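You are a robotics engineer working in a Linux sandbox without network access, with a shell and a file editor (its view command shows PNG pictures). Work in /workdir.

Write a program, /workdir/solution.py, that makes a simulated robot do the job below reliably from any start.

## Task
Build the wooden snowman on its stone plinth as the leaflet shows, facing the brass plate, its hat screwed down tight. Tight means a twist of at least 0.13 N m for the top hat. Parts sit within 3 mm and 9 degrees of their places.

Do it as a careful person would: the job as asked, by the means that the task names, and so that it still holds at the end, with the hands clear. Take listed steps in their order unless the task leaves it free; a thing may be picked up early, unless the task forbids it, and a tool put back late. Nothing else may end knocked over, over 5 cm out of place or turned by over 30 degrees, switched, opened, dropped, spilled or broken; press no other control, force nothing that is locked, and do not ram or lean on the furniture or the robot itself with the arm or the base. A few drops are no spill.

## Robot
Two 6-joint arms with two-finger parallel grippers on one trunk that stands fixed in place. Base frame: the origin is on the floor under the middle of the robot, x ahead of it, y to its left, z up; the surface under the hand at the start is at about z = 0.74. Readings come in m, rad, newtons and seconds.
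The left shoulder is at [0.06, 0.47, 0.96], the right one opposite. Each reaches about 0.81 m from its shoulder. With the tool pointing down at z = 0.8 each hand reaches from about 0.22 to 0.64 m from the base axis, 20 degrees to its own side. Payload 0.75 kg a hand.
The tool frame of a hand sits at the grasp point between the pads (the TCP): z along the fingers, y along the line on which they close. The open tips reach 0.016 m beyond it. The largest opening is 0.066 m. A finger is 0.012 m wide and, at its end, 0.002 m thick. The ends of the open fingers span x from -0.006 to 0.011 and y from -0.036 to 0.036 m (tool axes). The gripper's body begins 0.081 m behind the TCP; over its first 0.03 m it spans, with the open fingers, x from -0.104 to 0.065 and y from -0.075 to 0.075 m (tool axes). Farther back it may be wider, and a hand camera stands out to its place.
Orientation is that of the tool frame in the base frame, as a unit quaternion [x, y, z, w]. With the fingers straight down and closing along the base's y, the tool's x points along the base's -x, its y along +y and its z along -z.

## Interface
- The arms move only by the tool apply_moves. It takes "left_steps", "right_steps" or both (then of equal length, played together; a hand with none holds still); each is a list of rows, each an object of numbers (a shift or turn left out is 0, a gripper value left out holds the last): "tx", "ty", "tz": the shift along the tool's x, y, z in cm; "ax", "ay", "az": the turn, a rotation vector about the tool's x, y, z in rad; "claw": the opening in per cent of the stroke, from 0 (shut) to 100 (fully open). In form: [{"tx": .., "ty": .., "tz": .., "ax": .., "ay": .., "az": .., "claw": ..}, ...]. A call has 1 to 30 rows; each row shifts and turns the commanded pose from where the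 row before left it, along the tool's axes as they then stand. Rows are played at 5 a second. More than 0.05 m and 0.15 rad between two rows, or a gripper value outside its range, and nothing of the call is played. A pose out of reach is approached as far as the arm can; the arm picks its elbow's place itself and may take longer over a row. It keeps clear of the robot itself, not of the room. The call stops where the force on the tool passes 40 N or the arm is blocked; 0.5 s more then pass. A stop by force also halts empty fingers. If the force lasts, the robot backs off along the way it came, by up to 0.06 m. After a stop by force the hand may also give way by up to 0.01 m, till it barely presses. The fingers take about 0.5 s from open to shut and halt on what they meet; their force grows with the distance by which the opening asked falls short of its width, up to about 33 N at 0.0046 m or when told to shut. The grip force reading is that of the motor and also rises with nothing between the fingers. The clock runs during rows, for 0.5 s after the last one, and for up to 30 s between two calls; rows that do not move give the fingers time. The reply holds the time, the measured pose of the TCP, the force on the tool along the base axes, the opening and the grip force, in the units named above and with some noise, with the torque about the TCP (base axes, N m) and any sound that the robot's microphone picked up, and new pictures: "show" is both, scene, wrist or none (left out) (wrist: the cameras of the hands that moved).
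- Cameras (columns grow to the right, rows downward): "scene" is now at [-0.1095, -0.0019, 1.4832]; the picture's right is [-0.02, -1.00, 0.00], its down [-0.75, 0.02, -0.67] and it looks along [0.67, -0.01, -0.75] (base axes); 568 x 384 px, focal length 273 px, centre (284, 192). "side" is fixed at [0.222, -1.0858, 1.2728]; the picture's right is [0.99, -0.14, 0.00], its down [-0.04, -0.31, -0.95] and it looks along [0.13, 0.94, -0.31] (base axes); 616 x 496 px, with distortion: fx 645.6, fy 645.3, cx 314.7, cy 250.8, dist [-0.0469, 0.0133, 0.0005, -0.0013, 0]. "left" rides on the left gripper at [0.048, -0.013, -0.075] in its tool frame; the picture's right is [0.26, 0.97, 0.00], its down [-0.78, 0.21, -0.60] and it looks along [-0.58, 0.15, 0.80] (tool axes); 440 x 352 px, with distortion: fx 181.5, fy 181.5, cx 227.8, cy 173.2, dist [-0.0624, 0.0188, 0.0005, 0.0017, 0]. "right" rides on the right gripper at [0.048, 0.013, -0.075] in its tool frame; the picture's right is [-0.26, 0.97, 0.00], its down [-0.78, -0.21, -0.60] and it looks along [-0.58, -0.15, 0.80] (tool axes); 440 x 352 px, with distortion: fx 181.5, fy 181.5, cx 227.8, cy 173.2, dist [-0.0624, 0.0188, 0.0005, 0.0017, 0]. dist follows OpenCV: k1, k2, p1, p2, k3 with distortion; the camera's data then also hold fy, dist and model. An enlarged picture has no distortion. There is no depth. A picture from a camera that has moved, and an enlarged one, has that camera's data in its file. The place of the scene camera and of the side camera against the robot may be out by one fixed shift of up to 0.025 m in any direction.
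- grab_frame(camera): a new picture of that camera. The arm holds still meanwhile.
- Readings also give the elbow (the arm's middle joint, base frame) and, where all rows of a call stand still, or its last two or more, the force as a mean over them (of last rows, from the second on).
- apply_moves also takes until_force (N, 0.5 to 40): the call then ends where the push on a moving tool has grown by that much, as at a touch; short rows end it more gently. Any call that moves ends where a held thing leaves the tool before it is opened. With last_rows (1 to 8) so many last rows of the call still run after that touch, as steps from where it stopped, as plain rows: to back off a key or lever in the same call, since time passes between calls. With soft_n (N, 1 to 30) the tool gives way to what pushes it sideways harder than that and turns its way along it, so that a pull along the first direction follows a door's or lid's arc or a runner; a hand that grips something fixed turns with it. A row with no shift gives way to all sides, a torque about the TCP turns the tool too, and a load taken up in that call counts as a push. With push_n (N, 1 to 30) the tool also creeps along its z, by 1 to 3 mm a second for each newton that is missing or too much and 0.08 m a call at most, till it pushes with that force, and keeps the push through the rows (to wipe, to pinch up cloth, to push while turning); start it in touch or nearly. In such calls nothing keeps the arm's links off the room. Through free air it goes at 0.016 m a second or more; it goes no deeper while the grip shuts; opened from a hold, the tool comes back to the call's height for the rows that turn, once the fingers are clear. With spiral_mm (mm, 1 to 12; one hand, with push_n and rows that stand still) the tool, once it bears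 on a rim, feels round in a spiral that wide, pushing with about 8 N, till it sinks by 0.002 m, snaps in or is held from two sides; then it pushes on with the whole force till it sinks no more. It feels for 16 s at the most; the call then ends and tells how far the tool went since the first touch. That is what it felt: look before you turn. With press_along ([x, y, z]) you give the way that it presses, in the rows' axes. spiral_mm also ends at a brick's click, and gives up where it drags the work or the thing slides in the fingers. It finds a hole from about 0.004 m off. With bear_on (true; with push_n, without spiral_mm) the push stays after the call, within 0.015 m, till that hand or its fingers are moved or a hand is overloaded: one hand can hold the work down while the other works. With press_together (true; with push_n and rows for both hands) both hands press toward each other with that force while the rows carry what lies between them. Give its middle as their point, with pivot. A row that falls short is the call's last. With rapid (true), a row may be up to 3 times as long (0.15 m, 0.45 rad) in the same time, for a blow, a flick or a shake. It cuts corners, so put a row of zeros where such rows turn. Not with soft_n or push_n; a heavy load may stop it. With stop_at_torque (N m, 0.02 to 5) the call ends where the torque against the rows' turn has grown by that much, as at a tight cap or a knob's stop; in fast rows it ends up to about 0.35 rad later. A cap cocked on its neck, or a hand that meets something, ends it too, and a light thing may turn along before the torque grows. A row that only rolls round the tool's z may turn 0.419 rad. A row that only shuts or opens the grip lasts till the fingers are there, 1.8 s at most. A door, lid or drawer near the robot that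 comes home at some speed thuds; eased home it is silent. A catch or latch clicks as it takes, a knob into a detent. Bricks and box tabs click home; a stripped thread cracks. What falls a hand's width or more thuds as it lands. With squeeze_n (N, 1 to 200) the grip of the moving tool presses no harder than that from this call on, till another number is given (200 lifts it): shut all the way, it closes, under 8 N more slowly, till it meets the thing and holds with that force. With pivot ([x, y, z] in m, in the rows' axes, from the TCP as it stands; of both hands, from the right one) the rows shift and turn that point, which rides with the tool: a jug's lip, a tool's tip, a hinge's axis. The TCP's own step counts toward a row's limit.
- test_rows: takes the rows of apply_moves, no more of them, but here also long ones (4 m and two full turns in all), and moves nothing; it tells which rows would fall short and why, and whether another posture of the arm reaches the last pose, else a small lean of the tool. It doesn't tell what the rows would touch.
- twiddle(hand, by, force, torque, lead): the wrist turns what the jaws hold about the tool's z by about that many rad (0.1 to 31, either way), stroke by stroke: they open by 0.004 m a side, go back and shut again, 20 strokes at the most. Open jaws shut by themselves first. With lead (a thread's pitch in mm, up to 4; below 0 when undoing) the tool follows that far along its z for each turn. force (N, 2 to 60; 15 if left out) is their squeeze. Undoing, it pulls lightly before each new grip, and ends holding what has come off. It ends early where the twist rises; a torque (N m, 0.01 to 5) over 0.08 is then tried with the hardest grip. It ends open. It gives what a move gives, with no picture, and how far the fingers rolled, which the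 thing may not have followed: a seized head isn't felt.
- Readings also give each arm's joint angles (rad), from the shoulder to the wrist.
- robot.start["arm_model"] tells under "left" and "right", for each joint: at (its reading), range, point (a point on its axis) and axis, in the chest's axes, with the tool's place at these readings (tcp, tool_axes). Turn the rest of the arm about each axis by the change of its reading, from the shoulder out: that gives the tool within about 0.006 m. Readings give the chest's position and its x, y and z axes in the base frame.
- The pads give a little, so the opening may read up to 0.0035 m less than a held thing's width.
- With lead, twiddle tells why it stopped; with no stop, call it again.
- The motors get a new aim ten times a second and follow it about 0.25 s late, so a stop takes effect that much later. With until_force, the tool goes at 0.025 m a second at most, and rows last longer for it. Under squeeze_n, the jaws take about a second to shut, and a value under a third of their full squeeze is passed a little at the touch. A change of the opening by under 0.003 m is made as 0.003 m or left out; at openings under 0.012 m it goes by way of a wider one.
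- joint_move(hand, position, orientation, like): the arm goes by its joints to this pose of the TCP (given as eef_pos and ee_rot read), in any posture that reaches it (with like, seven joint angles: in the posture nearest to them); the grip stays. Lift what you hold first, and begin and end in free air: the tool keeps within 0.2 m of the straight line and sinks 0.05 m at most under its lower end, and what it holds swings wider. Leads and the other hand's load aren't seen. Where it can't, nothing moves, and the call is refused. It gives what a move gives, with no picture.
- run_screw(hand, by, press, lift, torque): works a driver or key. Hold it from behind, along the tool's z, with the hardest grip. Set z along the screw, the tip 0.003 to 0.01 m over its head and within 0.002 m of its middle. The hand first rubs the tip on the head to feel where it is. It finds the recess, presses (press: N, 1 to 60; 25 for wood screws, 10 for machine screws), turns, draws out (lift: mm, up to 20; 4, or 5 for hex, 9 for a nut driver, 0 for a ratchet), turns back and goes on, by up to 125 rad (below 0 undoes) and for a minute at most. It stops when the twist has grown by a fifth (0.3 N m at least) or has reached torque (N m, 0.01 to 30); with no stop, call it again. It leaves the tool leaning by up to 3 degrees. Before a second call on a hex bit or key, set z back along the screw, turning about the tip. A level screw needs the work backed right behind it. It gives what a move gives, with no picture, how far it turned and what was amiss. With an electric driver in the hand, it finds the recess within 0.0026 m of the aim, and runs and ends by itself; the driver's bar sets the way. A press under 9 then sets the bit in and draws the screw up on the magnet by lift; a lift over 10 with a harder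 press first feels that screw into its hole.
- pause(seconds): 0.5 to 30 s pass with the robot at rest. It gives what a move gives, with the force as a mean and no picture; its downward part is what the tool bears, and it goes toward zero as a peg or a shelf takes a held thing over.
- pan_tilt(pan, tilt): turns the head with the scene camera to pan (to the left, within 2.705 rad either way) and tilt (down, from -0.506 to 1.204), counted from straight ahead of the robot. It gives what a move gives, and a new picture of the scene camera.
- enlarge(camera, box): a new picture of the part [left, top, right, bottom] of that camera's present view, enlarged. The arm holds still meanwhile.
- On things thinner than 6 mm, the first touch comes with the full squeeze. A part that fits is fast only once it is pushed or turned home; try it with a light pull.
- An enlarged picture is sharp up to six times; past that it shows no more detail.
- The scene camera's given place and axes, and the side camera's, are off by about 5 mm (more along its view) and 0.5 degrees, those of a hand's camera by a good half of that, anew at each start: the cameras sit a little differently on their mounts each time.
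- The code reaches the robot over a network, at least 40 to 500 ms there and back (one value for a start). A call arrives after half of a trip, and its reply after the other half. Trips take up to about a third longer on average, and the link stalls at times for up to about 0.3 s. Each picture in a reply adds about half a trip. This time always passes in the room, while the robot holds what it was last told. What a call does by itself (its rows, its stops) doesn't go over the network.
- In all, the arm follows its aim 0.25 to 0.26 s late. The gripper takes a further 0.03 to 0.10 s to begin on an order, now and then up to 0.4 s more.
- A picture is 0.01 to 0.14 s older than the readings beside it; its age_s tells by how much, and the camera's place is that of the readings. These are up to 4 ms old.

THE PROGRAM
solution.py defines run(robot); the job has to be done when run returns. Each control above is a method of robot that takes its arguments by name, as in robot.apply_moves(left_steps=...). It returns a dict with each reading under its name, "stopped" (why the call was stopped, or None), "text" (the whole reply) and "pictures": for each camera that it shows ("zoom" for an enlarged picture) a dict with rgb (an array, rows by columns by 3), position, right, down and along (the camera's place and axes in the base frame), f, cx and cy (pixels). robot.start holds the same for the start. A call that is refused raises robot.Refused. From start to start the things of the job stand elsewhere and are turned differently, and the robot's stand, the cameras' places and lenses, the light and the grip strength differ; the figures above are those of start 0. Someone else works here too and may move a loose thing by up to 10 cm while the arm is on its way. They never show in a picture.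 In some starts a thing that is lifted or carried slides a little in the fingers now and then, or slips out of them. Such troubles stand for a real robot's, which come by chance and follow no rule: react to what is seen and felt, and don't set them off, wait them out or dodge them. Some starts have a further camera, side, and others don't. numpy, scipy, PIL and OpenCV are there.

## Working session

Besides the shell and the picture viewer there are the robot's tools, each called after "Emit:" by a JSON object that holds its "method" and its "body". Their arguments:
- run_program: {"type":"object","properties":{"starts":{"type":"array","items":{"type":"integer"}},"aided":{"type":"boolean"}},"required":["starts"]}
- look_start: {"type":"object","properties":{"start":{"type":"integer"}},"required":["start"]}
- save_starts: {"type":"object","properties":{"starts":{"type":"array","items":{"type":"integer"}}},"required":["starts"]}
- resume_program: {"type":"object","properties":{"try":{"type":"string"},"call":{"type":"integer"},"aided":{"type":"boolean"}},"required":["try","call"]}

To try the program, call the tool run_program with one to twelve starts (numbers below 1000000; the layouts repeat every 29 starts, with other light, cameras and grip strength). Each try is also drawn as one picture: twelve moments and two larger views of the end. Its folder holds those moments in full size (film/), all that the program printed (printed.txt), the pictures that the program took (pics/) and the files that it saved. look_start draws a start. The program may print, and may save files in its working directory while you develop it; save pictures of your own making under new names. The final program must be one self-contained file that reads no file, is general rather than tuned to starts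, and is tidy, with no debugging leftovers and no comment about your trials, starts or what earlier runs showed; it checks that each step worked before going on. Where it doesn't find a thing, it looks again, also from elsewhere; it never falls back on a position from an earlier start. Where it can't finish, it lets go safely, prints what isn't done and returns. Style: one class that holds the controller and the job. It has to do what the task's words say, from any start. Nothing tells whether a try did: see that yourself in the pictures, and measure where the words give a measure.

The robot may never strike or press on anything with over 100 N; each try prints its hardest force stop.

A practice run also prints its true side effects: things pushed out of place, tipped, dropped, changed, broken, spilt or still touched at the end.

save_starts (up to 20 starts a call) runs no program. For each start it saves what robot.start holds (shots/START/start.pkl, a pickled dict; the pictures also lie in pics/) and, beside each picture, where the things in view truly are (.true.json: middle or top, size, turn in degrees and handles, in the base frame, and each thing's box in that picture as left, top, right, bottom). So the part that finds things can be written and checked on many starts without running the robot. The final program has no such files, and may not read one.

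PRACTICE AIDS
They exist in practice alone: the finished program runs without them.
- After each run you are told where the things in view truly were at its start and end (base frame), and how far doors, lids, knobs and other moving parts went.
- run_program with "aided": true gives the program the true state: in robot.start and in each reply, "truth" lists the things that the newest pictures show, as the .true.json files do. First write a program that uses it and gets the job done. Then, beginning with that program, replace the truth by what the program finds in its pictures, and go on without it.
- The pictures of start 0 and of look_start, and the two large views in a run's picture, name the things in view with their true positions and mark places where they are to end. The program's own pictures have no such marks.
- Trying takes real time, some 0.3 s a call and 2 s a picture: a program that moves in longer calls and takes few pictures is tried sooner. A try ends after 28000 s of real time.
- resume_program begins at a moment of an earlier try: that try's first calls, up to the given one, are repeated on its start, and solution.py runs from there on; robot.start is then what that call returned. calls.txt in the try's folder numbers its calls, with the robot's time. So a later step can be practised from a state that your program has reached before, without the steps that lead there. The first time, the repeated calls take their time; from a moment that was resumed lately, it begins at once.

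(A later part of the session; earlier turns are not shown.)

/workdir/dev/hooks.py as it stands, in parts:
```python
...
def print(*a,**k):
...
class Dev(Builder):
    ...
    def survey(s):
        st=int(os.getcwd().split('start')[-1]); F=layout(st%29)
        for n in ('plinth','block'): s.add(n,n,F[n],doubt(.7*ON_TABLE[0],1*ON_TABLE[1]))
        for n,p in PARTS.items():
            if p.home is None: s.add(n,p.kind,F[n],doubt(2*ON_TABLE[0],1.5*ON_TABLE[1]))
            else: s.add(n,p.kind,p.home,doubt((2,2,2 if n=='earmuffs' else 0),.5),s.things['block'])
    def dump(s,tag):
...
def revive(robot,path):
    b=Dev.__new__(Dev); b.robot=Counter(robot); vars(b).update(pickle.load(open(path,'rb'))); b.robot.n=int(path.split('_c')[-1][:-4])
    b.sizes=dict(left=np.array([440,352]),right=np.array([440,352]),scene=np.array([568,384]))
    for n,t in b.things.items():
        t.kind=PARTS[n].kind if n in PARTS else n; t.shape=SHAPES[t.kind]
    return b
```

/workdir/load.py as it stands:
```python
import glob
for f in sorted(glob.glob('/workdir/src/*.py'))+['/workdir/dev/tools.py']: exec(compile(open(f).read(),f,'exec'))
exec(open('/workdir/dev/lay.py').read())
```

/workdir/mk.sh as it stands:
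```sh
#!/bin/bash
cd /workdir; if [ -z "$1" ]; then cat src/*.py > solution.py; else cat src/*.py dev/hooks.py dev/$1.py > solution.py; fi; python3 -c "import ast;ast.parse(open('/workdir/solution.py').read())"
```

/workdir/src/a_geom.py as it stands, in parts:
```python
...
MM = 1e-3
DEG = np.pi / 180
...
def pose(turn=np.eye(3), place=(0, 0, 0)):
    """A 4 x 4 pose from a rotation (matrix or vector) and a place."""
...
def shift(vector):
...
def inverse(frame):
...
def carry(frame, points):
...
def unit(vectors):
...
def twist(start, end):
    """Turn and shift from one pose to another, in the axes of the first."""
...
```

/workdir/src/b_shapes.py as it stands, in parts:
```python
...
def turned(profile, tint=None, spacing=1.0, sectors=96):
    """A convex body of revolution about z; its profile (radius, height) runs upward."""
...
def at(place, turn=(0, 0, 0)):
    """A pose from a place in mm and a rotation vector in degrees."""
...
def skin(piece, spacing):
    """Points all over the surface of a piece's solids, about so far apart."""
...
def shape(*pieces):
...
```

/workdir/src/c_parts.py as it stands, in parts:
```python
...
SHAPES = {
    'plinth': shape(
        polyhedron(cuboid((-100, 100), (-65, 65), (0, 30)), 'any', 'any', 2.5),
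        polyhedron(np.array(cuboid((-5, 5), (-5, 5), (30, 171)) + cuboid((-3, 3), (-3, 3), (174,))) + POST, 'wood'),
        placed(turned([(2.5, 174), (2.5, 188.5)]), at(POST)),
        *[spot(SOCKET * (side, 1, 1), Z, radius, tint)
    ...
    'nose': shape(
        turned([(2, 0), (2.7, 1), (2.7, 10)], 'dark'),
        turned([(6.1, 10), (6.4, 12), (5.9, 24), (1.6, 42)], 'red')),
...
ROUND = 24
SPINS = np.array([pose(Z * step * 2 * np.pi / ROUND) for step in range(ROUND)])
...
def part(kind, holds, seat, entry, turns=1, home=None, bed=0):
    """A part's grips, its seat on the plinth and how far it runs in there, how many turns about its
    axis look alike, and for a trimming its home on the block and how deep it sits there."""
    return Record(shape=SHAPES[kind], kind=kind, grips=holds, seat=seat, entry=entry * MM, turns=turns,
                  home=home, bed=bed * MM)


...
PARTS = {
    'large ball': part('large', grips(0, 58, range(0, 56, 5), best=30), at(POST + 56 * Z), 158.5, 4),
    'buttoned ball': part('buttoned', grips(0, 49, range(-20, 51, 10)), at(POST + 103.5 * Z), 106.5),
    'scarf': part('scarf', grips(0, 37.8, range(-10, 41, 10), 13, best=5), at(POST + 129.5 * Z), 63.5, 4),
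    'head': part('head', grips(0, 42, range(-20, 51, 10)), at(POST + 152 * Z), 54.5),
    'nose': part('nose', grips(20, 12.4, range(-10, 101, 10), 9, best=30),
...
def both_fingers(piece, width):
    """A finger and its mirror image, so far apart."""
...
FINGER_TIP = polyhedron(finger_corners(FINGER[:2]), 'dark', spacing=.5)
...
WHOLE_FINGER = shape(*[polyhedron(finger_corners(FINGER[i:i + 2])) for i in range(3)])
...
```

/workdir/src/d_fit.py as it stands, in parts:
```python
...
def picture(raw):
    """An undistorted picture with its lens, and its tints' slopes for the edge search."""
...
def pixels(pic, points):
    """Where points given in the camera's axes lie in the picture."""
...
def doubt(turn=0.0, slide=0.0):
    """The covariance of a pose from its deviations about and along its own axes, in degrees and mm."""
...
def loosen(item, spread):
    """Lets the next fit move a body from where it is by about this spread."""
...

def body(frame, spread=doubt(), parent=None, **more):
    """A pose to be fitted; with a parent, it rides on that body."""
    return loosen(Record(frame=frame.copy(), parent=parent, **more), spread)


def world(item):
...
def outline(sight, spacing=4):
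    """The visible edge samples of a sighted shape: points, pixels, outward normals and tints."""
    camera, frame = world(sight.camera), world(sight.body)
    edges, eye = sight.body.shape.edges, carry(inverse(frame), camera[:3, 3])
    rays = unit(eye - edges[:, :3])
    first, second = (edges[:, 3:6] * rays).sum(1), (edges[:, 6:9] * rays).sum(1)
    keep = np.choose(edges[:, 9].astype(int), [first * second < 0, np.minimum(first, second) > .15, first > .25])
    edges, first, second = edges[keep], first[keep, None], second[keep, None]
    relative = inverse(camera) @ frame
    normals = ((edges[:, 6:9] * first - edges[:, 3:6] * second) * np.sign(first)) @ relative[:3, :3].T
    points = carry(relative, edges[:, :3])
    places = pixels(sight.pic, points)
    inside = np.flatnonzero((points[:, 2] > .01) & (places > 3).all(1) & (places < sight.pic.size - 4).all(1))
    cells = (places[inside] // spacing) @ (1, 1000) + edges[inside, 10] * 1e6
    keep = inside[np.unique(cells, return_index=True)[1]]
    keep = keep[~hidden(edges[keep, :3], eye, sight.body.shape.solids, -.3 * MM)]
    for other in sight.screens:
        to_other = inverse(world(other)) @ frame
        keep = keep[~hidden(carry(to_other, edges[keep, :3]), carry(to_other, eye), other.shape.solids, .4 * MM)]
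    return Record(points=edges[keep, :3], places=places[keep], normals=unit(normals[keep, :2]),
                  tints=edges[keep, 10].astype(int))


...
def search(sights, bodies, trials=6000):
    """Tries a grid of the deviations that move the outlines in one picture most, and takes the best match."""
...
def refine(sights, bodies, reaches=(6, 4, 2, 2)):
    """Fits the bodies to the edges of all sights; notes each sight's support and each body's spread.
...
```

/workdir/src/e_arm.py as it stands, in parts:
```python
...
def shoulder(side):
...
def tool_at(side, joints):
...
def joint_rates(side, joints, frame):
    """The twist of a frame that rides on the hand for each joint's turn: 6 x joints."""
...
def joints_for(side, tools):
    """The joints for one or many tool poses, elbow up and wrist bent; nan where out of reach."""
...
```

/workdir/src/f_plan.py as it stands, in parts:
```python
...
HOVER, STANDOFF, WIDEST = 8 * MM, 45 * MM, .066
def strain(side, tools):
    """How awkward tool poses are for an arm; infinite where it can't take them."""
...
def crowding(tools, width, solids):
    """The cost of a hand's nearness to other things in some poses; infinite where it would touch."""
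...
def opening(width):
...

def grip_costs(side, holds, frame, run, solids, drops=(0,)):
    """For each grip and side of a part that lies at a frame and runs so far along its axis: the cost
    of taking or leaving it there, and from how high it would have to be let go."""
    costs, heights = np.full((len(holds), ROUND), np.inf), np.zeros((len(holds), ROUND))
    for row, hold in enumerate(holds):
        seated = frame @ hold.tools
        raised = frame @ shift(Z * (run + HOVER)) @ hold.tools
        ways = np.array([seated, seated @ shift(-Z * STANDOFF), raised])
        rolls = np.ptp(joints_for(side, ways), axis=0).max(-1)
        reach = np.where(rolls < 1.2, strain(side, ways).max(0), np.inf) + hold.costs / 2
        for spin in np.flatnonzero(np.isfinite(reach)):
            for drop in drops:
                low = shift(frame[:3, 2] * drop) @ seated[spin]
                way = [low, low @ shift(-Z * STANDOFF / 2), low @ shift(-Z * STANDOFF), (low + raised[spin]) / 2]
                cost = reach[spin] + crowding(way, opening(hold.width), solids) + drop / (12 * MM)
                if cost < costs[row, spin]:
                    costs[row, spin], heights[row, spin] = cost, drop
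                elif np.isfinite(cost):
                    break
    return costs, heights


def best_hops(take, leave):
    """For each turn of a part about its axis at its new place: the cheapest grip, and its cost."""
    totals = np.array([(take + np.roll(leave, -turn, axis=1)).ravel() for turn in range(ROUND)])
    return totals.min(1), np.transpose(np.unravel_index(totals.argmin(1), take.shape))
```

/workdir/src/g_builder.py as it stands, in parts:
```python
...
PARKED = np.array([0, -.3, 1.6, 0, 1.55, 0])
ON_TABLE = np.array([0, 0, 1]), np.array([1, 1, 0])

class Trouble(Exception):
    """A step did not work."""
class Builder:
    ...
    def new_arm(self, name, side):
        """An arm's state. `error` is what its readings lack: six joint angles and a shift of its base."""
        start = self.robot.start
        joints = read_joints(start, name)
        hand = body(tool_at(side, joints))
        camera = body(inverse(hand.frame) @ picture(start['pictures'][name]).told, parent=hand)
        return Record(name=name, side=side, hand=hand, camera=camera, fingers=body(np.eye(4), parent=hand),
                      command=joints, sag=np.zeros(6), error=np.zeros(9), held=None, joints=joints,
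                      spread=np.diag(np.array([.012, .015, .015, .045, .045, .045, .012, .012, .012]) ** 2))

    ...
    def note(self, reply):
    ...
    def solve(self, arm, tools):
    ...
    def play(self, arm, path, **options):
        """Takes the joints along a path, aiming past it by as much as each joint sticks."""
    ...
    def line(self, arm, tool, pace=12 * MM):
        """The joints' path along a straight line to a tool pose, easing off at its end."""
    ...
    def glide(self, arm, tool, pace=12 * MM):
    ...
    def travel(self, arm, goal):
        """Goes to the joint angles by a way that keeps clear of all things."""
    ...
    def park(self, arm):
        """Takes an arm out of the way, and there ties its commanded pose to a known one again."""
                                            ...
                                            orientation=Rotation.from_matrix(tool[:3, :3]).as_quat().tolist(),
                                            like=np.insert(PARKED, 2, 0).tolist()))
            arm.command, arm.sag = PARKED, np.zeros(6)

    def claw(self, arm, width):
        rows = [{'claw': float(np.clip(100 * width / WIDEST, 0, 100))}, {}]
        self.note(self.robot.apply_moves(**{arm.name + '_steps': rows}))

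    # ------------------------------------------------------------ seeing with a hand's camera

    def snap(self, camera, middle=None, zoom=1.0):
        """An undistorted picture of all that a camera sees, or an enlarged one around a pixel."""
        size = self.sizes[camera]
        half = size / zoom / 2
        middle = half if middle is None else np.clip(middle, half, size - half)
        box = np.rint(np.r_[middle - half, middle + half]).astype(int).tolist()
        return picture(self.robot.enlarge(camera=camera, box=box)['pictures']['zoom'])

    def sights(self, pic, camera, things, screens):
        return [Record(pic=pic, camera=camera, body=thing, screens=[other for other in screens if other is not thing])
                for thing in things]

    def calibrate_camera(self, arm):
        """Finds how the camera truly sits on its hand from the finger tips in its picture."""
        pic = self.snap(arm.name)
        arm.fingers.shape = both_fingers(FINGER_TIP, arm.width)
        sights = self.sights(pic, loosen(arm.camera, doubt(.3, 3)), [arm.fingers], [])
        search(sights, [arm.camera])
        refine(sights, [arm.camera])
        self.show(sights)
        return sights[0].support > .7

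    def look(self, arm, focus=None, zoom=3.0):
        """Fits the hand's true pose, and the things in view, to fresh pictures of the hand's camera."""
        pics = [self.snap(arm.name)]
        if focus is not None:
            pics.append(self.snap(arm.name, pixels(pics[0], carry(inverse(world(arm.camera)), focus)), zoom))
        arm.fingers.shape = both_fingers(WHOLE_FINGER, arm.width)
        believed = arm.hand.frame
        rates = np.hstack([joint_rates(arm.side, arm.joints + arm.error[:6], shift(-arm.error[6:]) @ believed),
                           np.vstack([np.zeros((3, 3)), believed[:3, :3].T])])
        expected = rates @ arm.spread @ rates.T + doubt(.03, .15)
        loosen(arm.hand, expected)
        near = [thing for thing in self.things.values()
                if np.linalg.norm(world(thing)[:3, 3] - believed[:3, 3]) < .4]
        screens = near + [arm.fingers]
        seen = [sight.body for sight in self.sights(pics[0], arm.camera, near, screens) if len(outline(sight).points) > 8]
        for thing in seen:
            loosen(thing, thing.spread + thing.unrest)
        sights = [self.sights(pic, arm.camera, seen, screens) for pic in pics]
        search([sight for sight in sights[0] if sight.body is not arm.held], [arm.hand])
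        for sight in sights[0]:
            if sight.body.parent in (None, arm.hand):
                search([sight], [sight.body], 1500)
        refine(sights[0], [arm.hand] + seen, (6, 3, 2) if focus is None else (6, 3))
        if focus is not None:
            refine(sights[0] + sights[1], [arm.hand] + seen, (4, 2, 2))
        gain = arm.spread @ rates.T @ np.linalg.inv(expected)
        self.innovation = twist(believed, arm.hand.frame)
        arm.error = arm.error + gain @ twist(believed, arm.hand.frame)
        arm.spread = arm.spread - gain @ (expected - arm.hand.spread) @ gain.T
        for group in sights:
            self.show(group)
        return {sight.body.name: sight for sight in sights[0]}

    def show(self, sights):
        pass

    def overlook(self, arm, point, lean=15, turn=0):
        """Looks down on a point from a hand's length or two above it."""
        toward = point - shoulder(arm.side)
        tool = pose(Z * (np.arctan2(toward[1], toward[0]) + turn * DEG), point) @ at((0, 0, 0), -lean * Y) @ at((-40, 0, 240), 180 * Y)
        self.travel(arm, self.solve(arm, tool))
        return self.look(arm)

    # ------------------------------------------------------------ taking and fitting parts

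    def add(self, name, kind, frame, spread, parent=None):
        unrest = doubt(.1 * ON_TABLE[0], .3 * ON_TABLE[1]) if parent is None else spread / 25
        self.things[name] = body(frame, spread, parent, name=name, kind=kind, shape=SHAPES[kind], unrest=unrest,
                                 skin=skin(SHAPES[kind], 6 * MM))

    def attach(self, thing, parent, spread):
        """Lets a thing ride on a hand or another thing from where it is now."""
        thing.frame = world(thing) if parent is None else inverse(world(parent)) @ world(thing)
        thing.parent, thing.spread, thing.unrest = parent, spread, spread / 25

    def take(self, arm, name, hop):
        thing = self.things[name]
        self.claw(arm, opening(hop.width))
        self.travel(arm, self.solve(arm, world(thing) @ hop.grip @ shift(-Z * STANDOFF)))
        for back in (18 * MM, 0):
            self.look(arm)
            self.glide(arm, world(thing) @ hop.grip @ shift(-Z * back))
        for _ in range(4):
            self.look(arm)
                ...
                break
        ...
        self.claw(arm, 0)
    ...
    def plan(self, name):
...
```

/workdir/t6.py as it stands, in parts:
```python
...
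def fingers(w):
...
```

```bash
cd /workdir; sed -n 185,205p runs/017_start2/calls.txt | cut -c1-420; ls runs/017_start2/film
```

```text
185 265.6 s apply_moves
186 266.5 s joint_move
187 267.8 s apply_moves
188 274.6 s apply_moves
189 275.9 s apply_moves
190 276.0 s enlarge
191 277.8 s apply_moves
192 277.9 s enlarge
193 279.3 s apply_moves
194 279.5 s enlarge
195 280.9 s apply_moves
196 283.1 s apply_moves
197 283.4 s enlarge
198 290.5 s apply_moves
199 297.1 s apply_moves
200 299.4 s apply_moves
201 299.6 s enlarge
202 301.1 s apply_moves
203 301.3 s enlarge
204 301.6 s enlarge
205 303.0 s apply_moves
00_0s.png
01_16s.png
02_43s.png
03_65s.png
04_89s.png
05_108s.png
06_134s.png
07_160s.png
08_197s.png
09_240s.png
10_290s.png
11_336s.png
```

View /workdir/runs/017_start2/film.png

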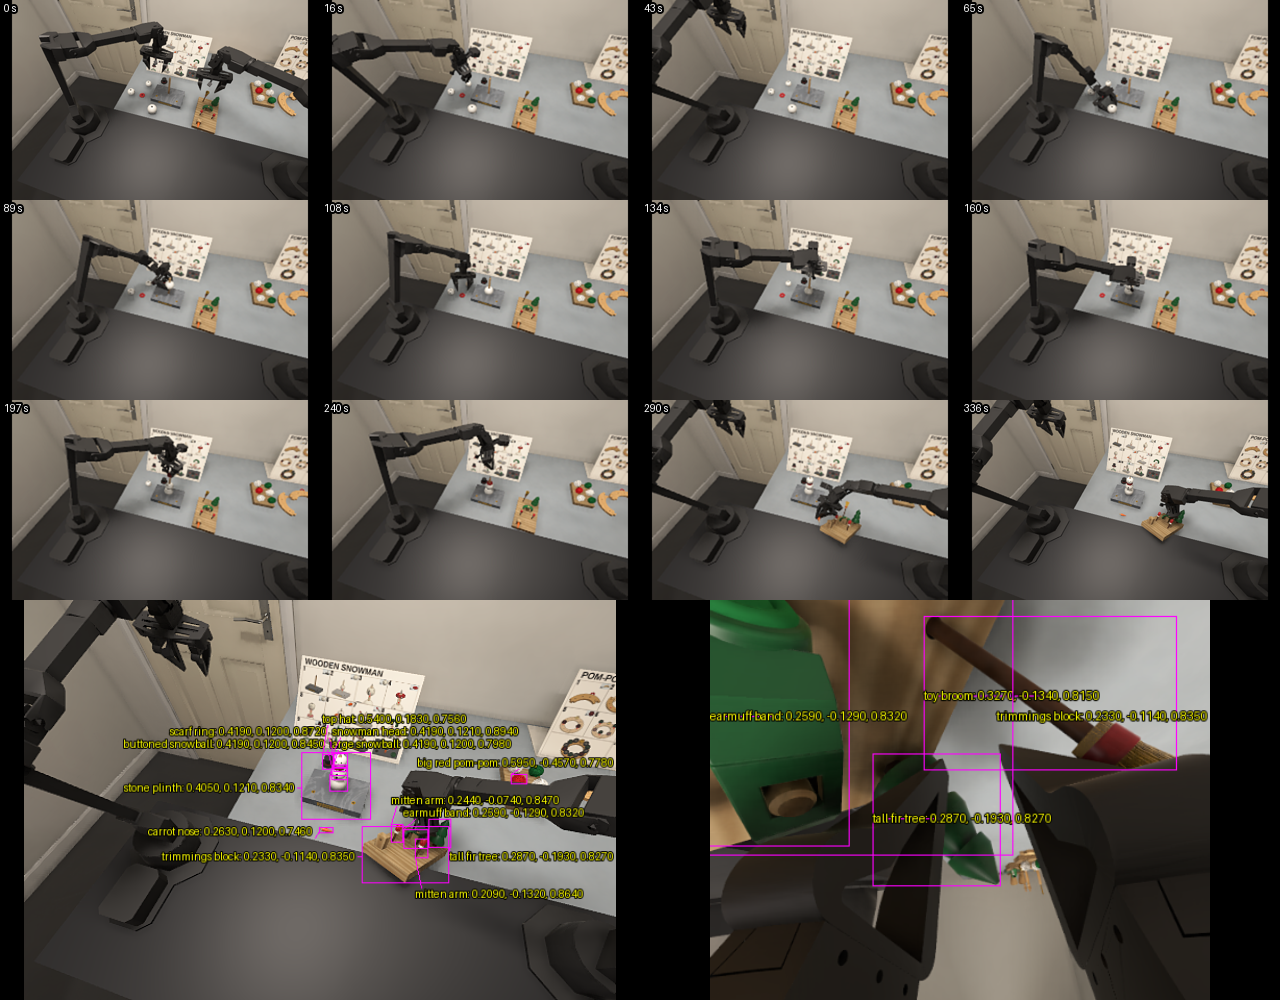

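```bash
cd /workdir; cat > dev/e8.py <<'E'
def run(robot):
    b=revive(robot,'/workdir/runs/013_start2/state_head_c184.pkl')
    try:
        arm,hop=b.plan('nose'); b.park(b.arms[0]); thing=b.things['nose']; blk=b.things['block']
        b.claw(arm, opening(hop.width))
        b.travel(arm, b.solve(arm, world(thing) @ hop.grip @ shift(-Z * STANDOFF)))
        for back in (18 * MM, 0, 0):
            b.look(arm); b.glide(arm, world(thing) @ hop.grip @ shift(-Z * back))
        b.look(arm); B0=world(blk); N0=world(thing); H0=arm.hand.frame; J0=tool_at(-1,arm.joints)
        arm.spread=arm.spread*0+1e-10*np.eye(9)
        def rep(tag):
            blk.unrest=doubt((.3,.3,1),(2,2,.5)); thing.unrest=doubt((3,3,0),(.5,.5,1.5)); b.look(arm,world(thing)[:3,3],3)
            S=np.repeat([DEG,MM],3)
            print(tag,'blk',twist(B0,world(blk))/S,'nose-in-blk',twist(inverse(B0)@N0,inverse(world(blk))@world(thing))/S,'hand',twist(J0,tool_at(-1,arm.joints))/S)
        def mv(rows,**k):
            r=b.note(b.robot.apply_moves(right_steps=rows,**k)); print('   F',r['right_force'],r['right_wrist_torque'],r['right_grip_width'],r['right_gripper_force'])
        mv([{},{},{}]); rep('open')
        mv([{'claw':0},{},{}],squeeze_n=6); rep('shut6')
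        for k in range(8):
            b.play(arm,b.line(arm,shift(N0[:3,2]*.002*(k+1))@H0,4*MM)); mv([{},{}]); rep(f'pull{k}')
    except Exception: print(traceback.format_exc())
E
./mk.sh e8
```

```text
(no output)
```

Emit:
{"method": "resume_program", "body": {"try": "013_start2", "call": 184, "aided": true}}

```text
start 2: the program ran to its end; ended at 310 s after 50 calls; force stops 0; side effects: snow nose is still touched; picture: runs/018_start2/film.png
truly, at the start (base frame, m): stone plinth middle [0.405, 0.121, 0.834], turned -94.0 degrees; large snowball middle [0.275, 0.191, 0.766], turned -101.0 degrees; buttoned snowball middle [0.369, 0.37, 0.762], turned 13.0 degrees; snowman head middle [0.474, 0.282, 0.758], turned 48.0 degrees; scarf ring middle [0.372, 0.294, 0.744], turned -160.0 degrees; earmuff band middle [0.362, -0.137, 0.783], turned -95.0 degrees; carrot nose middle [0.235, -0.092, 0.788], turned -95.0 degrees; mitten arm middle [0.314, -0.098, 0.784], turned -95.0 degrees; mitten arm middle [0.308, -0.168, 0.784], turned -95.0 degrees; toy broom middle [0.416, -0.108, 0.806], turned -95.0 degrees; tall fir tree middle [0.413, -0.177, 0.798], turned -95.0 degrees; top hat middle [0.54, 0.183, 0.756], turned -75.0 degrees; trimmings block middle [0.336, -0.135, 0.771], turned -95.0 degrees; leaflet middle [0.707, 0.136, 0.873], turned -92.0 degrees
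truly, at the end (base frame, m): stone plinth middle [0.405, 0.121, 0.834], turned -94.0 degrees; large snowball middle [0.419, 0.12, 0.798], turned -94.0 degrees; buttoned snowball middle [0.419, 0.12, 0.845], turned -94.0 degrees; snowman head middle [0.419, 0.12, 0.894], turned -93.0 degrees; scarf ring middle [0.419, 0.12, 0.872], turned -3.0 degrees; earmuff band middle [0.362, -0.138, 0.783], turned -94.0 degrees; carrot nose middle [0.219, -0.092, 0.788], turned -94.0 degrees; mitten arm middle [0.313, -0.099, 0.784], turned -94.0 degrees; mitten arm middle [0.308, -0.169, 0.784], turned -94.0 degrees; toy broom middle [0.416, -0.108, 0.806], turned -94.0 degrees; tall fir tree middle [0.413, -0.177, 0.798], turned -94.0 degrees; top hat middle [0.54, 0.183, 0.756], turned -75.0 degrees; trimmings block middle [0.336, -0.136, 0.771], turned -94.0 degrees
```

```bash
cd /workdir; grep -v '^  \[' runs/018_start2/log.txt | cut -c1-260; ls runs/018_start2/ov | tr '\n' ' '; python3 mont.py 3 600 runs/018_start2/ov/{100,102,106,110,114,118}.jpg
```

```text
PLAN nose 4.463859537703382 right 90.00000000000001 0.012400000000000001 [0.009000000000000001, 0.005, -0.002, -0.004]
   joints off [ -2 -14  -5   9   5  -5] rows 19 sag [  2 -17  -4   6  -2  -2]
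   joints off [-2 17  7  5 -1  0] rows 32 sag [  1 -10  -4  -3   1   0]
   joints off [ 2  6  0  0  0 -1] rows 3 sag [  1 -14  -4  -3   1   0]
   joints off [ 1  4  1  1 -2 -3] rows 2 sag [  0 -16  -5  -4   2   2]
   joints off [1 2 2 0 6 2] rows 1 sag [ -1 -18  -6  -4  -2   1]
   F [0.6, 2.4, -5.5] [-0.23, 0.05, 0.03] 0.026 0.1
open blk [-0.17  0.08  0.04 -0.03 -0.08 -0.22] nose-in-blk [-0.24 -0.29  0.    0.07 -0.11  0.15] hand [ 0.08  0.04 -0.01  0.17 -0.34 -0.38]
   F [-1.3, -1.1, -0.4] [0.35, -0.07, -0.11] 0.0119 6.9
shut6 blk [-0.28  0.13  0.3   0.66  0.05 -0.44] nose-in-blk [-0.95 -0.2  -0.    0.06 -0.06  0.57] hand [ 0.23  0.07  0.14  0.97 -0.72 -0.95]
   F [4.0, 6.4, -0.8] [0.32, -0.11, 0.01] 0.0119 7.2
pull0 blk [-0.28  0.1   0.25  0.7   0.31 -0.52] nose-in-blk [-2.7  -0.13 -0.01  0.12  0.08  1.7 ] hand [ 0.2   0.2   0.14 -0.88 -0.78 -0.76]
   F [6.8, 9.0, 0.4] [-0.14, 0.11, 0.0] 0.0119 7.0
pull1 blk [-0.27  0.07  0.32  1.09  0.06 -0.62] nose-in-blk [-2.69 -0.16 -0.    0.11  0.14  2.61] hand [ 0.09  0.18  0.19 -2.54 -0.28 -0.47]
   F [7.3, 10.9, 0.3] [0.0, 0.02, 0.01] 0.0119 7.0
pull2 blk [-0.27  0.06  0.39  0.84 -0.13 -0.42] nose-in-blk [-1.51 -0.19 -0.    0.09  0.34  4.75] hand [ 0.07  0.19  0.17 -4.4  -0.43 -0.79]
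   F [4.7, 9.8, 0.0] [-0.06, -0.06, 0.02] 0.0119 6.9
pull3 blk [-0.2  -0.    0.47  0.69  0.11 -0.34] nose-in-blk [-1.61 -0.45  0.01 -0.05  0.41  6.76] hand [ 0.02  0.18  0.14 -6.3  -0.7  -0.77]
   F [5.3, 9.6, -0.2] [-0.09, -0.01, 0.09] 0.0119 6.7
pull4 blk [-0.2  -0.05  0.44  0.79 -0.16 -0.42] nose-in-blk [-1.47 -0.18  0.   -0.36  0.44  9.53] hand [-0.04  0.11 -0.   -9.37 -0.85 -0.48]
   F [5.3, 9.9, -0.2] [-0.23, 0.08, 0.12] 0.0119 6.5
pull5 blk [-0.2  -0.    0.44  0.58 -0.15 -0.5 ] nose-in-blk [-1.37 -0.24  0.   -0.43  0.48 11.16] hand [  0.01   0.13   0.   -10.97  -1.11  -0.44]
   F [5.7, 12.6, -0.5] [-0.32, 0.12, 0.1] 0.0119 7.1
pull6 blk [-0.51  0.06  0.72 -0.12 -0.25 -0.97] nose-in-blk [-0.78 -0.16  0.    0.03  0.36 13.23] hand [ -0.09   0.1   -0.06 -13.19  -0.68   0.14]
   F [6.7, 10.6, 0.6] [-0.32, 0.05, 0.11] 0.0119 6.9
pull7 blk [-0.34 -0.03  0.45  0.57 -0.2  -0.76] nose-in-blk [-0.76 -0.49  0.01 -0.04  0.38 15.38] hand [ -0.09   0.11  -0.03 -15.34  -0.83   0.4 ]
095.jpg 096.jpg 097.jpg 098.jpg 099.jpg 100.jpg 101.jpg 102.jpg 103.jpg 104.jpg 105.jpg 106.jpg 107.jpg 108.jpg 109.jpg 110.jpg 111.jpg 112.jpg 113.jpg 114.jpg 115.jpg 116.jpg 117.jpg 118.jpg 
```

View /workdir/m.png

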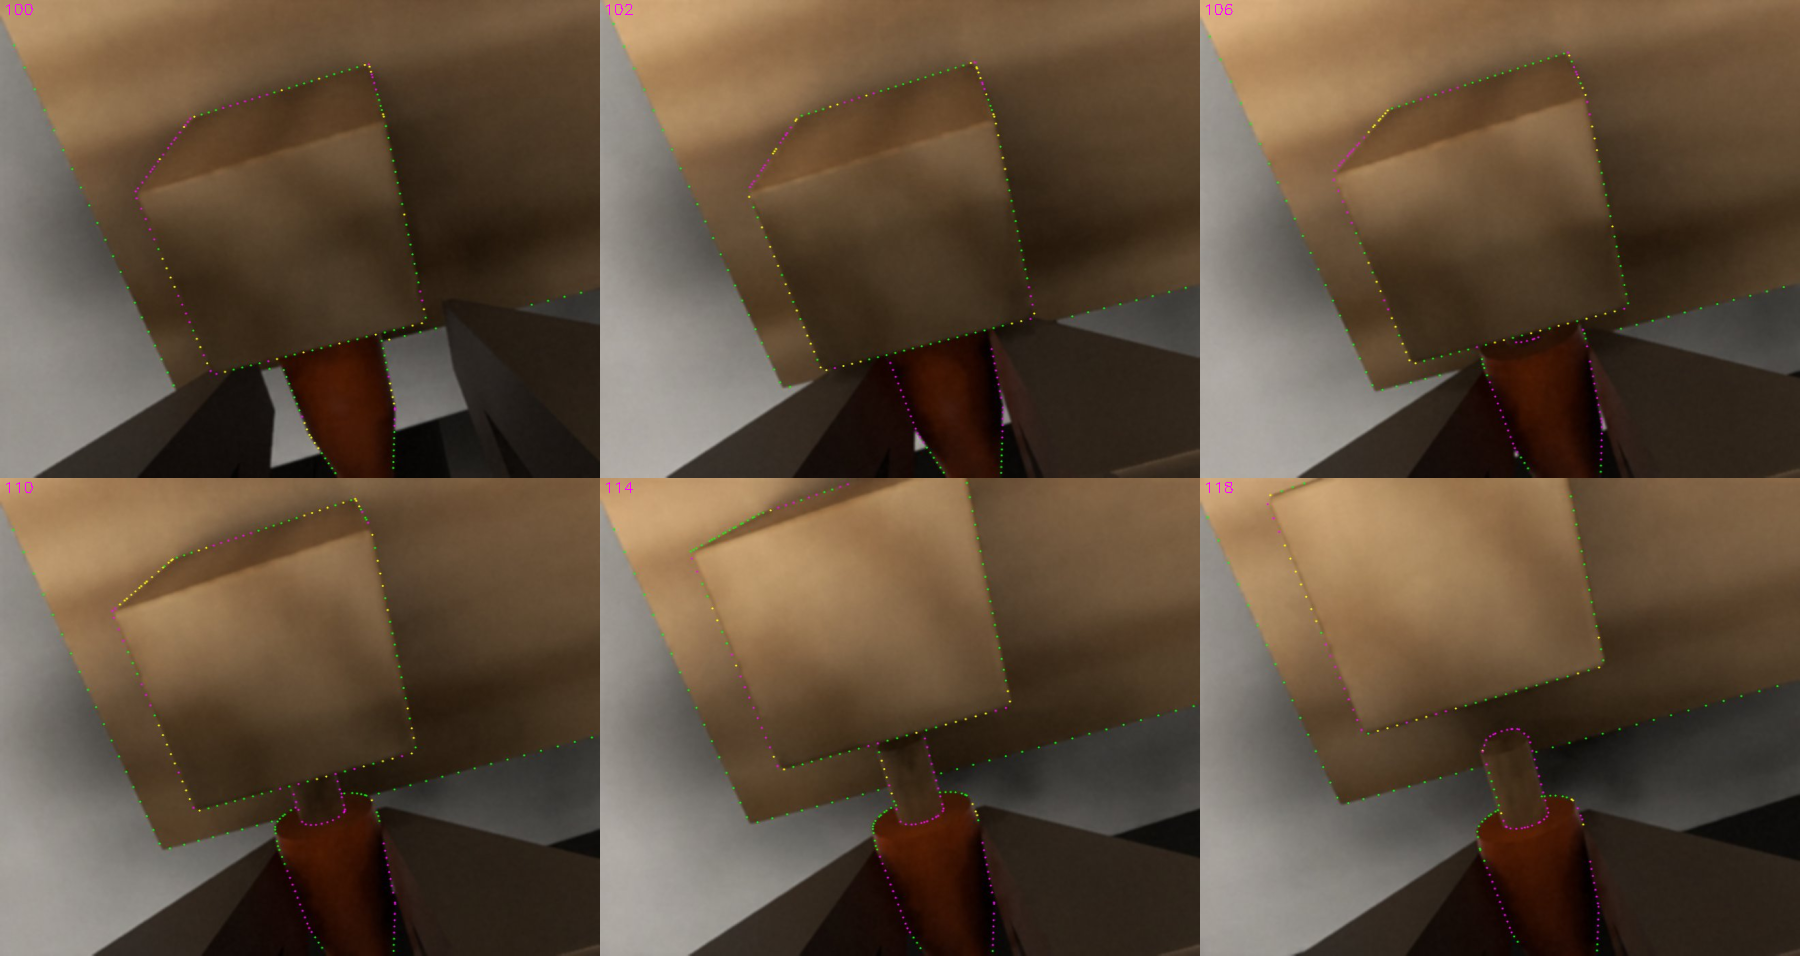

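```bash
cd /workdir; python3 - <<'E'
import re
def sub(f,a,b,n=1):
    s=open(f).read(); assert s.count(a)>=1,(f,a); open(f,'w').write(s.replace(a,b) if n==0 else s.replace(a,b,n))
sub('src/c_parts.py',"turned([(2, 0), (2.7, 1), (2.7, 10)], 'dark')","turned([(2, 0), (2.7, 1), (2.7, 10)], 'any')")
sub('src/d_fit.py',"other.shape.solids, .4 * MM)]","other.shape.solids, other.margin)]")
sub('src/d_fit.py','''def body(frame, spread=doubt(), parent=None, **more):
    """A pose to be fitted; with a parent, it rides on that body."""
    return loosen(Record(frame=frame.copy(), parent=parent, **more), spread)
''','''def about(frame, spread):
    """A spread about a frame that is given in a body's axes, as a spread of the body's own pose."""
    turn = frame[:3, :3]
    lever = np.block([[turn, 0 * turn], [np.cross(frame[:3, 3], turn.T).T, turn]])
    return lever @ spread @ lever.T


def body(frame, spread=doubt(), parent=None, margin=.4 * MM, **more):
    """A pose to be fitted; with a parent, it rides on that body. Edges within its margin don't count."""
    return loosen(Record(frame=frame.copy(), parent=parent, margin=margin, **more), spread)
''')
s=open('src/f_plan.py').read()
i=s.index('def grip_costs')
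s=s[:i]+'''def grip_costs(side, holds, frame, run, solids, drops=(0,)):
    """For each grip and side of a part that lies at a frame and comes free by the shift `run`: the
    cost of taking or leaving it there, and from how high it would have to be let go."""
    costs, heights = np.full((len(holds), ROUND), np.inf), np.zeros((len(holds), ROUND))
    for row, hold in enumerate(holds):
        seated = frame @ hold.tools
        raised = shift(run) @ seated
        ways = np.array([seated, seated @ shift(-Z * STANDOFF), raised])
        rolls = np.ptp(joints_for(side, ways), axis=0).max(-1)
        reach = np.where(rolls < 1.2, strain(side, ways).max(0), np.inf)
        for spin in np.flatnonzero(np.isfinite(reach)):
            for drop in drops:
                low = shift(unit(run) * drop) @ seated[spin]
                way = [low, low @ shift(-Z * STANDOFF / 2), low @ shift(-Z * STANDOFF), (low + raised[spin]) / 2]
                cost = reach[spin] + crowding(way, opening(hold.width), solids) + drop / (12 * MM)
                if cost < costs[row, spin]:
                    costs[row, spin], heights[row, spin] = cost, drop
                elif np.isfinite(cost):
                    break
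    return costs, heights


def turnings(costs):
    """Grip costs for each turn of the part about its axis: turns x grips x sides."""
    return np.array([np.roll(costs, -turn, axis=1) for turn in range(ROUND)])


def cheapest(costs):
    return np.unravel_index(np.argmin(costs), np.shape(costs))
'''
open('src/f_plan.py','w').write(s)

s=open('src/g_builder.py').read()
i=s.index('    def claw(')
s=s[:i].replace("fingers=body(np.eye(4), parent=hand)","fingers=body(np.eye(4), parent=hand, margin=1.5 * MM)")
s=s.replace("ON_TABLE = np.array([0, 0, 1]), np.array([1, 1, 0])","""FIRM, LIGHT, REGRIP = 200, 5, 5.0
ON_TABLE, IN_FINGERS, IN_HOLE = doubt(5 * Z, (6, 6, 0)), doubt((3, 9, 3), (5, .5, 5)), doubt((2, 2, 6), (.4, .4, 4))
POKES = np.array([(0, 0), (1.1, 0), (-1.1, 0), (2.2, 0), (-2.2, 0), (.6, .9), (-.6, -.9), (.6, -.9), (-.6, .9),
                  (3.3, 0), (-3.3, 0), (1.7, .9), (-1.7, -.9), (1.7, -.9), (-1.7, .9)]) * MM""")
open('src/g_builder.py','w').write(s+'''    def claw(self, arm, width, squeeze=FIRM):
        rows = [{'claw': float(np.clip(100 * width / WIDEST, 0, 100))}, {}]
        self.note(self.robot.apply_moves(**{arm.name + '_steps': rows}, squeeze_n=squeeze))

''')
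open('src/h_see.py','w').write('''    # ------------------------------------------------------------ seeing with a hand's camera

    def snap(self, camera, middle=None, zoom=1.0):
        """An undistorted picture of all that a camera sees, or an enlarged one around a pixel."""
        size = self.sizes[camera]
        half = size / zoom / 2
        middle = half if middle is None else np.clip(middle, half, size - half)
        box = np.rint(np.r_[middle - half, middle + half]).astype(int).tolist()
        return picture(self.robot.enlarge(camera=camera, box=box)['pictures']['zoom'])

    def sights(self, pic, camera, things, screens):
        return [Record(pic=pic, camera=camera, body=thing, screens=[other for other in screens if other is not thing])
                for thing in things]

    def calibrate_camera(self, arm):
        """Finds how the camera truly sits on its hand from the finger tips in its picture."""
        pic = self.snap(arm.name)
        arm.fingers.shape = both_fingers(FINGER_TIP, arm.width)
        sights = self.sights(pic, loosen(arm.camera, doubt(.3, 3)), [arm.fingers], [])
        search(sights, [arm.camera])
        refine(sights, [arm.camera])
        self.show(sights)
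        return sights[0].support > .7

    def match(self, pics, camera, mover, screens):
        """Fits the body that bears the camera, and the things in view. A thing that doesn't fit is sought
        farther off, and then left out. Gives the names of the things that fit and of those that don't."""
        sights = [sight for sight in self.sights(pics[0], camera, self.things.values(), screens)
                  if any(sight.body is other for other in screens) and len(outline(sight).points) > 8]
        before = {id(item): (item.frame, item.spread) for item in [mover] + [sight.body for sight in sights]}
        doubted, missed = set(), set()
        while sights:
            things = [sight.body for sight in sights]
            for item in [mover] + things:
                item.frame, spread = before[id(item)]
                loosen(item, spread if item is mover else spread + item.sway * (1 if item.name in doubted else .002))
            search([sight for sight in sights if sight.body.parent is not mover], [mover])
            for sight in sights:
                if sight.body.parent in (None, mover) or sight.body.name in doubted:
                    search([sight], [sight.body], 6000 if sight.body.name in doubted else 1500)
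            refine(sights, [mover] + things, (6, 3, 2))
            poor = sorted((sight for sight in sights if sight.support < .5 and sight.count > 8), key=lambda s: s.support)
            if not poor:
                closer = [sight for pic in pics[1:] for sight in self.sights(pic, camera, things, screens)]
                if closer:
                    refine(sights + closer, [mover] + things, (4, 2, 2))
                self.show(sights), self.show(closer)
                return {thing.name for thing in things}, missed
            self.show(sights)
            names = {sight.body.name for sight in poor}
            for sight in poor if names <= doubted else ():
                sight.body.frame, sight.body.spread = before[id(sight.body)]
                sights = [other for other in sights if other is not sight]
                missed.add(sight.body.name)
            doubted |= names
        mover.frame, mover.spread = before[id(mover)]
        return set(), missed

    def look(self, arm, *needed, focus=None):
        """Fits the hand's true pose, and the things near it, to fresh pictures of the hand's camera."""
        pics = [self.snap(arm.name)]
        if focus is not None:
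            pics.append(self.snap(arm.name, pixels(pics[0], carry(inverse(world(arm.camera)), focus)), 3))
        arm.fingers.shape = both_fingers(WHOLE_FINGER, arm.width)
        believed = arm.hand.frame
        rates = np.hstack([joint_rates(arm.side, arm.joints + arm.error[:6], shift(-arm.error[6:]) @ believed),
                           np.vstack([np.zeros((3, 3)), believed[:3, :3].T])])
        expected = rates @ arm.spread @ rates.T + doubt(.03, .15)
        near = [thing for thing in self.things.values() if np.linalg.norm(world(thing)[:3, 3] - believed[:3, 3]) < .4]
        found, missed = self.match(pics, arm.camera, loosen(arm.hand, expected), near + [arm.fingers])
        gain = arm.spread @ rates.T @ np.linalg.inv(expected)
        self.innovation = twist(believed, arm.hand.frame)
        arm.error = arm.error + gain @ twist(believed, arm.hand.frame)
        arm.spread = arm.spread - gain @ (expected - arm.hand.spread) @ gain.T
        for thing in needed:
            if thing.name in missed:
                raise Trouble(f'the {thing.name} is not where it was')
        return found

    def show(self, sights):
        pass

    def overlook(self, arm, point, lean=15, turn=0):
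        """Looks down on a point from a hand's length or two above it."""
        toward = point - shoulder(arm.side)
        tool = pose(Z * (np.arctan2(toward[1], toward[0]) + turn * DEG), point) @ at((0, 0, 0), -lean * Y) @ at((-40, 0, 240), 180 * Y)
        self.travel(arm, self.solve(arm, tool))
        return self.look(arm)

''')
open('src/i_job.py','w').write('''    # ------------------------------------------------------------ choosing the way for a part

    def add(self, name, kind, frame, spread, parent=None, bed=0.0):
        """Enters a thing. `sway` is how it may shift where it is, and `bed` how deep it sits in its parent."""
        self.things[name] = body(frame, spread, parent, name=name, kind=kind, shape=SHAPES[kind], bed=bed,
                                 sway=ON_TABLE if parent is None else IN_HOLE, skin=skin(SHAPES[kind], 6 * MM))

    def attach(self, thing, parent, sway, bed=0.0):
        """Lets a thing ride on a hand or another thing, or lie on the table, from where it is now."""
        thing.frame = world(thing) if parent is None else inverse(world(parent)) @ world(thing)
        thing.parent, thing.sway, thing.spread, thing.bed = parent, sway, sway / 36 + doubt(.5, .3), bed

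    def goal(self, thing):
        """A part's seat on the plinth; `ahead` is the cost that remains after each turn of it there."""
        item = PARTS[thing.name]
        return Record(base=self.things['plinth'], seat=item.seat, entry=item.entry, final=True,
                      drops=np.arange(0, .06, .008) if thing.kind == 'large' else (0,),
                      ahead=np.where(np.arange(ROUND) % (ROUND // item.turns), np.inf, 0))

    def leave_costs(self, arm, holds, place, solids):
        frame = place.seat if place.base is None else world(place.base) @ place.seat
        return grip_costs(arm.side, holds, frame, frame[:3, 2] * (place.entry + HOVER), solids, place.drops)

    def choose_grip(self, thing):
        """The arm and the grip that bring a part to its seat most easily."""
        holds, solids, goal = PARTS[thing.name].grips, self.solids(but=thing), self.goal(thing)
        run = Z * HOVER if thing.parent is None else world(thing)[:3, 2] * (thing.bed + HOVER)
        liking = np.array([hold.costs for hold in holds])
        costs = [liking + grip_costs(arm.side, holds, world(thing), run, solids)[0]
                 + (turnings(self.leave_costs(arm, holds, goal, solids)[0]) + goal.ahead[:, None, None]).min(0)
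                 for arm in self.arms]
        if np.min(costs) == np.inf:
            raise Trouble(f'no grip for the {thing.name}')
        which, row, spin = cheapest(costs)
        print('PLAN', thing.name, np.min(costs), self.arms[which].name, np.degrees(np.arccos(-holds[row].tools[0, 2, 2])), holds[row].width)
        return self.arms[which], Record(tool=holds[row].tools[spin], width=holds[row].width)

    def choose_place(self, arm):
        """Where the held part can go, as it now lies in the fingers."""
        thing, goal = arm.held, self.goal(arm.held)
        hold = Record(tools=SPINS @ inverse(thing.frame), width=arm.width + 1.5 * MM)
        costs, drops = self.leave_costs(arm, [hold], goal, self.solids(but=thing))
        turn = np.argmin(costs[0] + goal.ahead)
        if costs[0, turn] + goal.ahead[turn] == np.inf:
            raise Trouble(f'no place for the {thing.name}')
        return Record(base=goal.base, seat=goal.seat @ SPINS[turn], entry=goal.entry, drop=drops[0, turn], final=True)

    # ------------------------------------------------------------ taking and fitting parts

    def take(self, arm, thing, grip):
        """Steers the fingers around a part, shuts them and draws it free."""
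        self.claw(arm, opening(grip.width))
        self.travel(arm, self.solve(arm, world(thing) @ grip.tool @ shift(-Z * STANDOFF)))
        self.look(arm, thing)
        self.glide(arm, world(thing) @ grip.tool @ shift(-Z * 18 * MM))
        self.look(arm, thing)
        for _ in range(4):
            self.glide(arm, world(thing) @ grip.tool)
            self.look(arm, thing)
            off = twist(arm.hand.frame, world(thing) @ grip.tool)
            print('take off', off[:3] / DEG, off[3:] / MM)
            if np.abs(off[3:]).max() > 8 * MM:
                raise Trouble(f'the fingers do not get around the {thing.name}')
            if np.abs(off[3:]).max() < 1 * MM and np.abs(off[:3]).max() < 1.5 * DEG:
                break
        holder, bed, lying = thing.parent, thing.bed, world(thing)
        self.claw(arm, 0, LIGHT if holder else FIRM)
        print('width', arm.width, grip.width)
        if abs(arm.width - grip.width + 1 * MM) > 4 * MM:
            raise Trouble(f'the {thing.name} is not in the fingers')
        self.attach(thing, arm.hand, about(grip.tool, IN_FINGERS))
        thing.frame = shift(-Y * carry(thing.frame, grip.tool[:3, 3])[1]) @ thing.frame
        arm.held = thing
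        before = thing.frame
        if holder:
            self.draw(arm, holder, inverse(world(holder)) @ lying, bed)
            self.claw(arm, 0)
        else:
            self.glide(arm, shift(Z * 2 * HOVER) @ arm.hand.frame, 6 * MM)
        self.look(arm, thing)
        print('in hand', twist(before, thing.frame) / np.repeat([DEG, MM], 3), arm.width)

    def draw(self, arm, holder, home, bed):
        """Draws the held part out of its hole in short steps, and sees that the holder stays behind."""
        thing, first = arm.held, world(holder)
        for height in np.arange(3 * MM, bed + 7 * MM, 4 * MM):
            self.play(arm, self.line(arm, first @ home @ shift(Z * height) @ inverse(thing.frame), 4 * MM))
            holder.spread = holder.spread + holder.sway / 16
            self.look(arm, thing)
            off = twist(world(holder) @ home, world(thing))
            print('draw', height, off / np.repeat([DEG, MM], 3), twist(first, world(holder)) / np.repeat([DEG, MM], 3))
            if off[5] < height - 5 * MM:
                raise Trouble(f'the {thing.name} sticks in the {holder.name}')
        self.glide(arm, first @ home @ shift(Z * (bed + 2 * HOVER)) @ inverse(thing.frame), 6 * MM)

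    def seat(self, place, height=0.0):
        return (place.seat if place.base is None else world(place.base) @ place.seat) @ shift(Z * height)

    def steer(self, arm, place, height, aside=np.zeros(3), free=False):
        """Moves the held part to a height over its seat, and gives how far from that seat it is then seen."""
        thing = arm.held
        path = self.line(arm, self.seat(place, height) @ shift(aside) @ inverse(thing.frame), (12 if free else 5) * MM)
        (self.follow if free else self.play)(arm, path)
        mouth = self.seat(place, place.entry - (0 if PARTS[thing.name].peg else 20 * MM))[:3, 3]
        self.look(arm, thing, *filter(None, [place.base]), focus=mouth)
        off = twist(self.seat(place) @ shift(aside), world(thing))
        print('steer', round(height / MM, 1), off / np.repeat([DEG, MM], 3), np.rint((arm.command - arm.joints - arm.sag) * 1e3))
        return off

    def enter(self, arm, place):
        """Lines the held part up over its hole or post and pokes, a little elsewhere each time, till it goes in."""
        peg = PARTS[arm.held.name].peg
        mouth = place.entry if peg else place.entry - 17.5 * MM
        self.steer(arm, place, place.entry + 9 * MM, free=True)
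        for deep, across in POKES:
            ray = unit(carry(inverse(self.seat(place)), world(arm.camera)[:3, 3]) * (1, 1, 0))
            aside = ray * deep + np.cross(Z, ray) * across
            for height in (6, 4, 2.5, 2.5, 2.5):
                off = self.steer(arm, place, place.entry + height * MM, aside, free=True)
                if height < 5 and np.hypot(*off[3:5]) < (.45 if peg else .9) * MM and np.abs(off[:3]).max() < 2 * DEG:
                    break
            for height in (mouth - 3 * MM, mouth - 6 * MM):
                if self.steer(arm, place, height, aside)[5] < mouth - 2.3 * MM:
                    return aside
            self.steer(arm, place, place.entry + 6 * MM, aside)
        raise Trouble(f'the {arm.held.name} does not go in')

    def put(self, arm, place):
        """Fits the held part at a place, lets go and looks whether it sits there."""
        thing = arm.held
        self.travel(arm, self.solve(arm, self.seat(place, place.entry + 2 * HOVER) @ inverse(thing.frame)))
        self.look(arm, thing)
        aside = self.enter(arm, place)
        if PARTS[thing.name].peg:
            self.claw(arm, 0, LIGHT)
        height, push = twist(self.seat(place), world(thing))[5], 2 * MM
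        while height > place.drop + .8 * MM and push < 12 * MM:
            aim = max(height - (6 if PARTS[thing.name].peg else 40) * MM, place.drop)
            before, height = height, self.steer(arm, place, aim - push, aside)[5]
            push += 2 * MM * (height > (before + aim) / 2 or aim == place.drop)
        self.claw(arm, opening(arm.width))
        arm.held = None
        self.attach(thing, place.base, IN_HOLE, place.entry)
        thing.frame = place.seat.copy()
        self.glide(arm, arm.hand.frame @ shift(-Z * STANDOFF))
        self.look(arm, thing)
        print('left', twist(place.seat, thing.frame) / np.repeat([DEG, MM], 3))

    def prepare(self):
        self.survey()
        for arm in self.arms:
            self.park(arm)
        for arm in self.arms:
            print('camera', self.calibrate_camera(arm))
            middle = world(self.things['plinth'])[:3, 3] + Y * arm.side * .08
            for lean, turn in ((10, 0), (30, -35 * arm.side)):
                self.overlook(arm, middle, lean, turn)
            self.park(arm)

    def mount(self, name):
        thing = self.things[name]
        arm, grip = self.choose_grip(thing)
        for other in self.arms:
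            if other is not arm:
                self.park(other)
        self.take(arm, thing, grip)
        self.put(arm, self.choose_place(arm))
''')
sub('src/c_parts.py',"home=home, bed=bed * MM)","home=home, bed=bed * MM, peg=kind in ('nose', 'arm', 'tree', 'broom'))")
sub('dev/hooks.py',"doubt(.7*ON_TABLE[0],1*ON_TABLE[1])","doubt(.7*Z,(1,1,0))")
sub('dev/hooks.py',"doubt(2*ON_TABLE[0],1.5*ON_TABLE[1])","doubt(2*Z,(1.5,1.5,0))")
sub('dev/hooks.py',",s.things['block'])",",s.things['block'],p.bed)")
sub('dev/hooks.py',"t.shape=SHAPES[t.kind]\n","""t.shape=SHAPES[t.kind]
        if not hasattr(t,'sway'): t.sway=ON_TABLE if t.parent is None else IN_HOLE; t.margin=.4*MM; t.bed=PARTS[n].bed if n in PARTS else 0
    for a in b.arms: a.fingers.margin=1.5*MM
""")
s=open('load.py').read()
open('load.py','w').write('''import glob
exec(compile(''.join(open(f).read() for f in sorted(glob.glob('/workdir/src/*.py'))),'src','exec'))
for f in ('/workdir/dev/tools.py','/workdir/dev/lay.py'): exec(compile(open(f).read(),f,'exec'))
''')
E
./mk.sh e6; cat dev/e6.py
```

```text
def run(robot):
    b=revive(robot,'/workdir/runs/013_start2/state_head_c184.pkl')
    try:
        for n in list(PARTS)[4:8]: b.mount(n); b.dump(n)
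    except Exception: print(traceback.format_exc())
```

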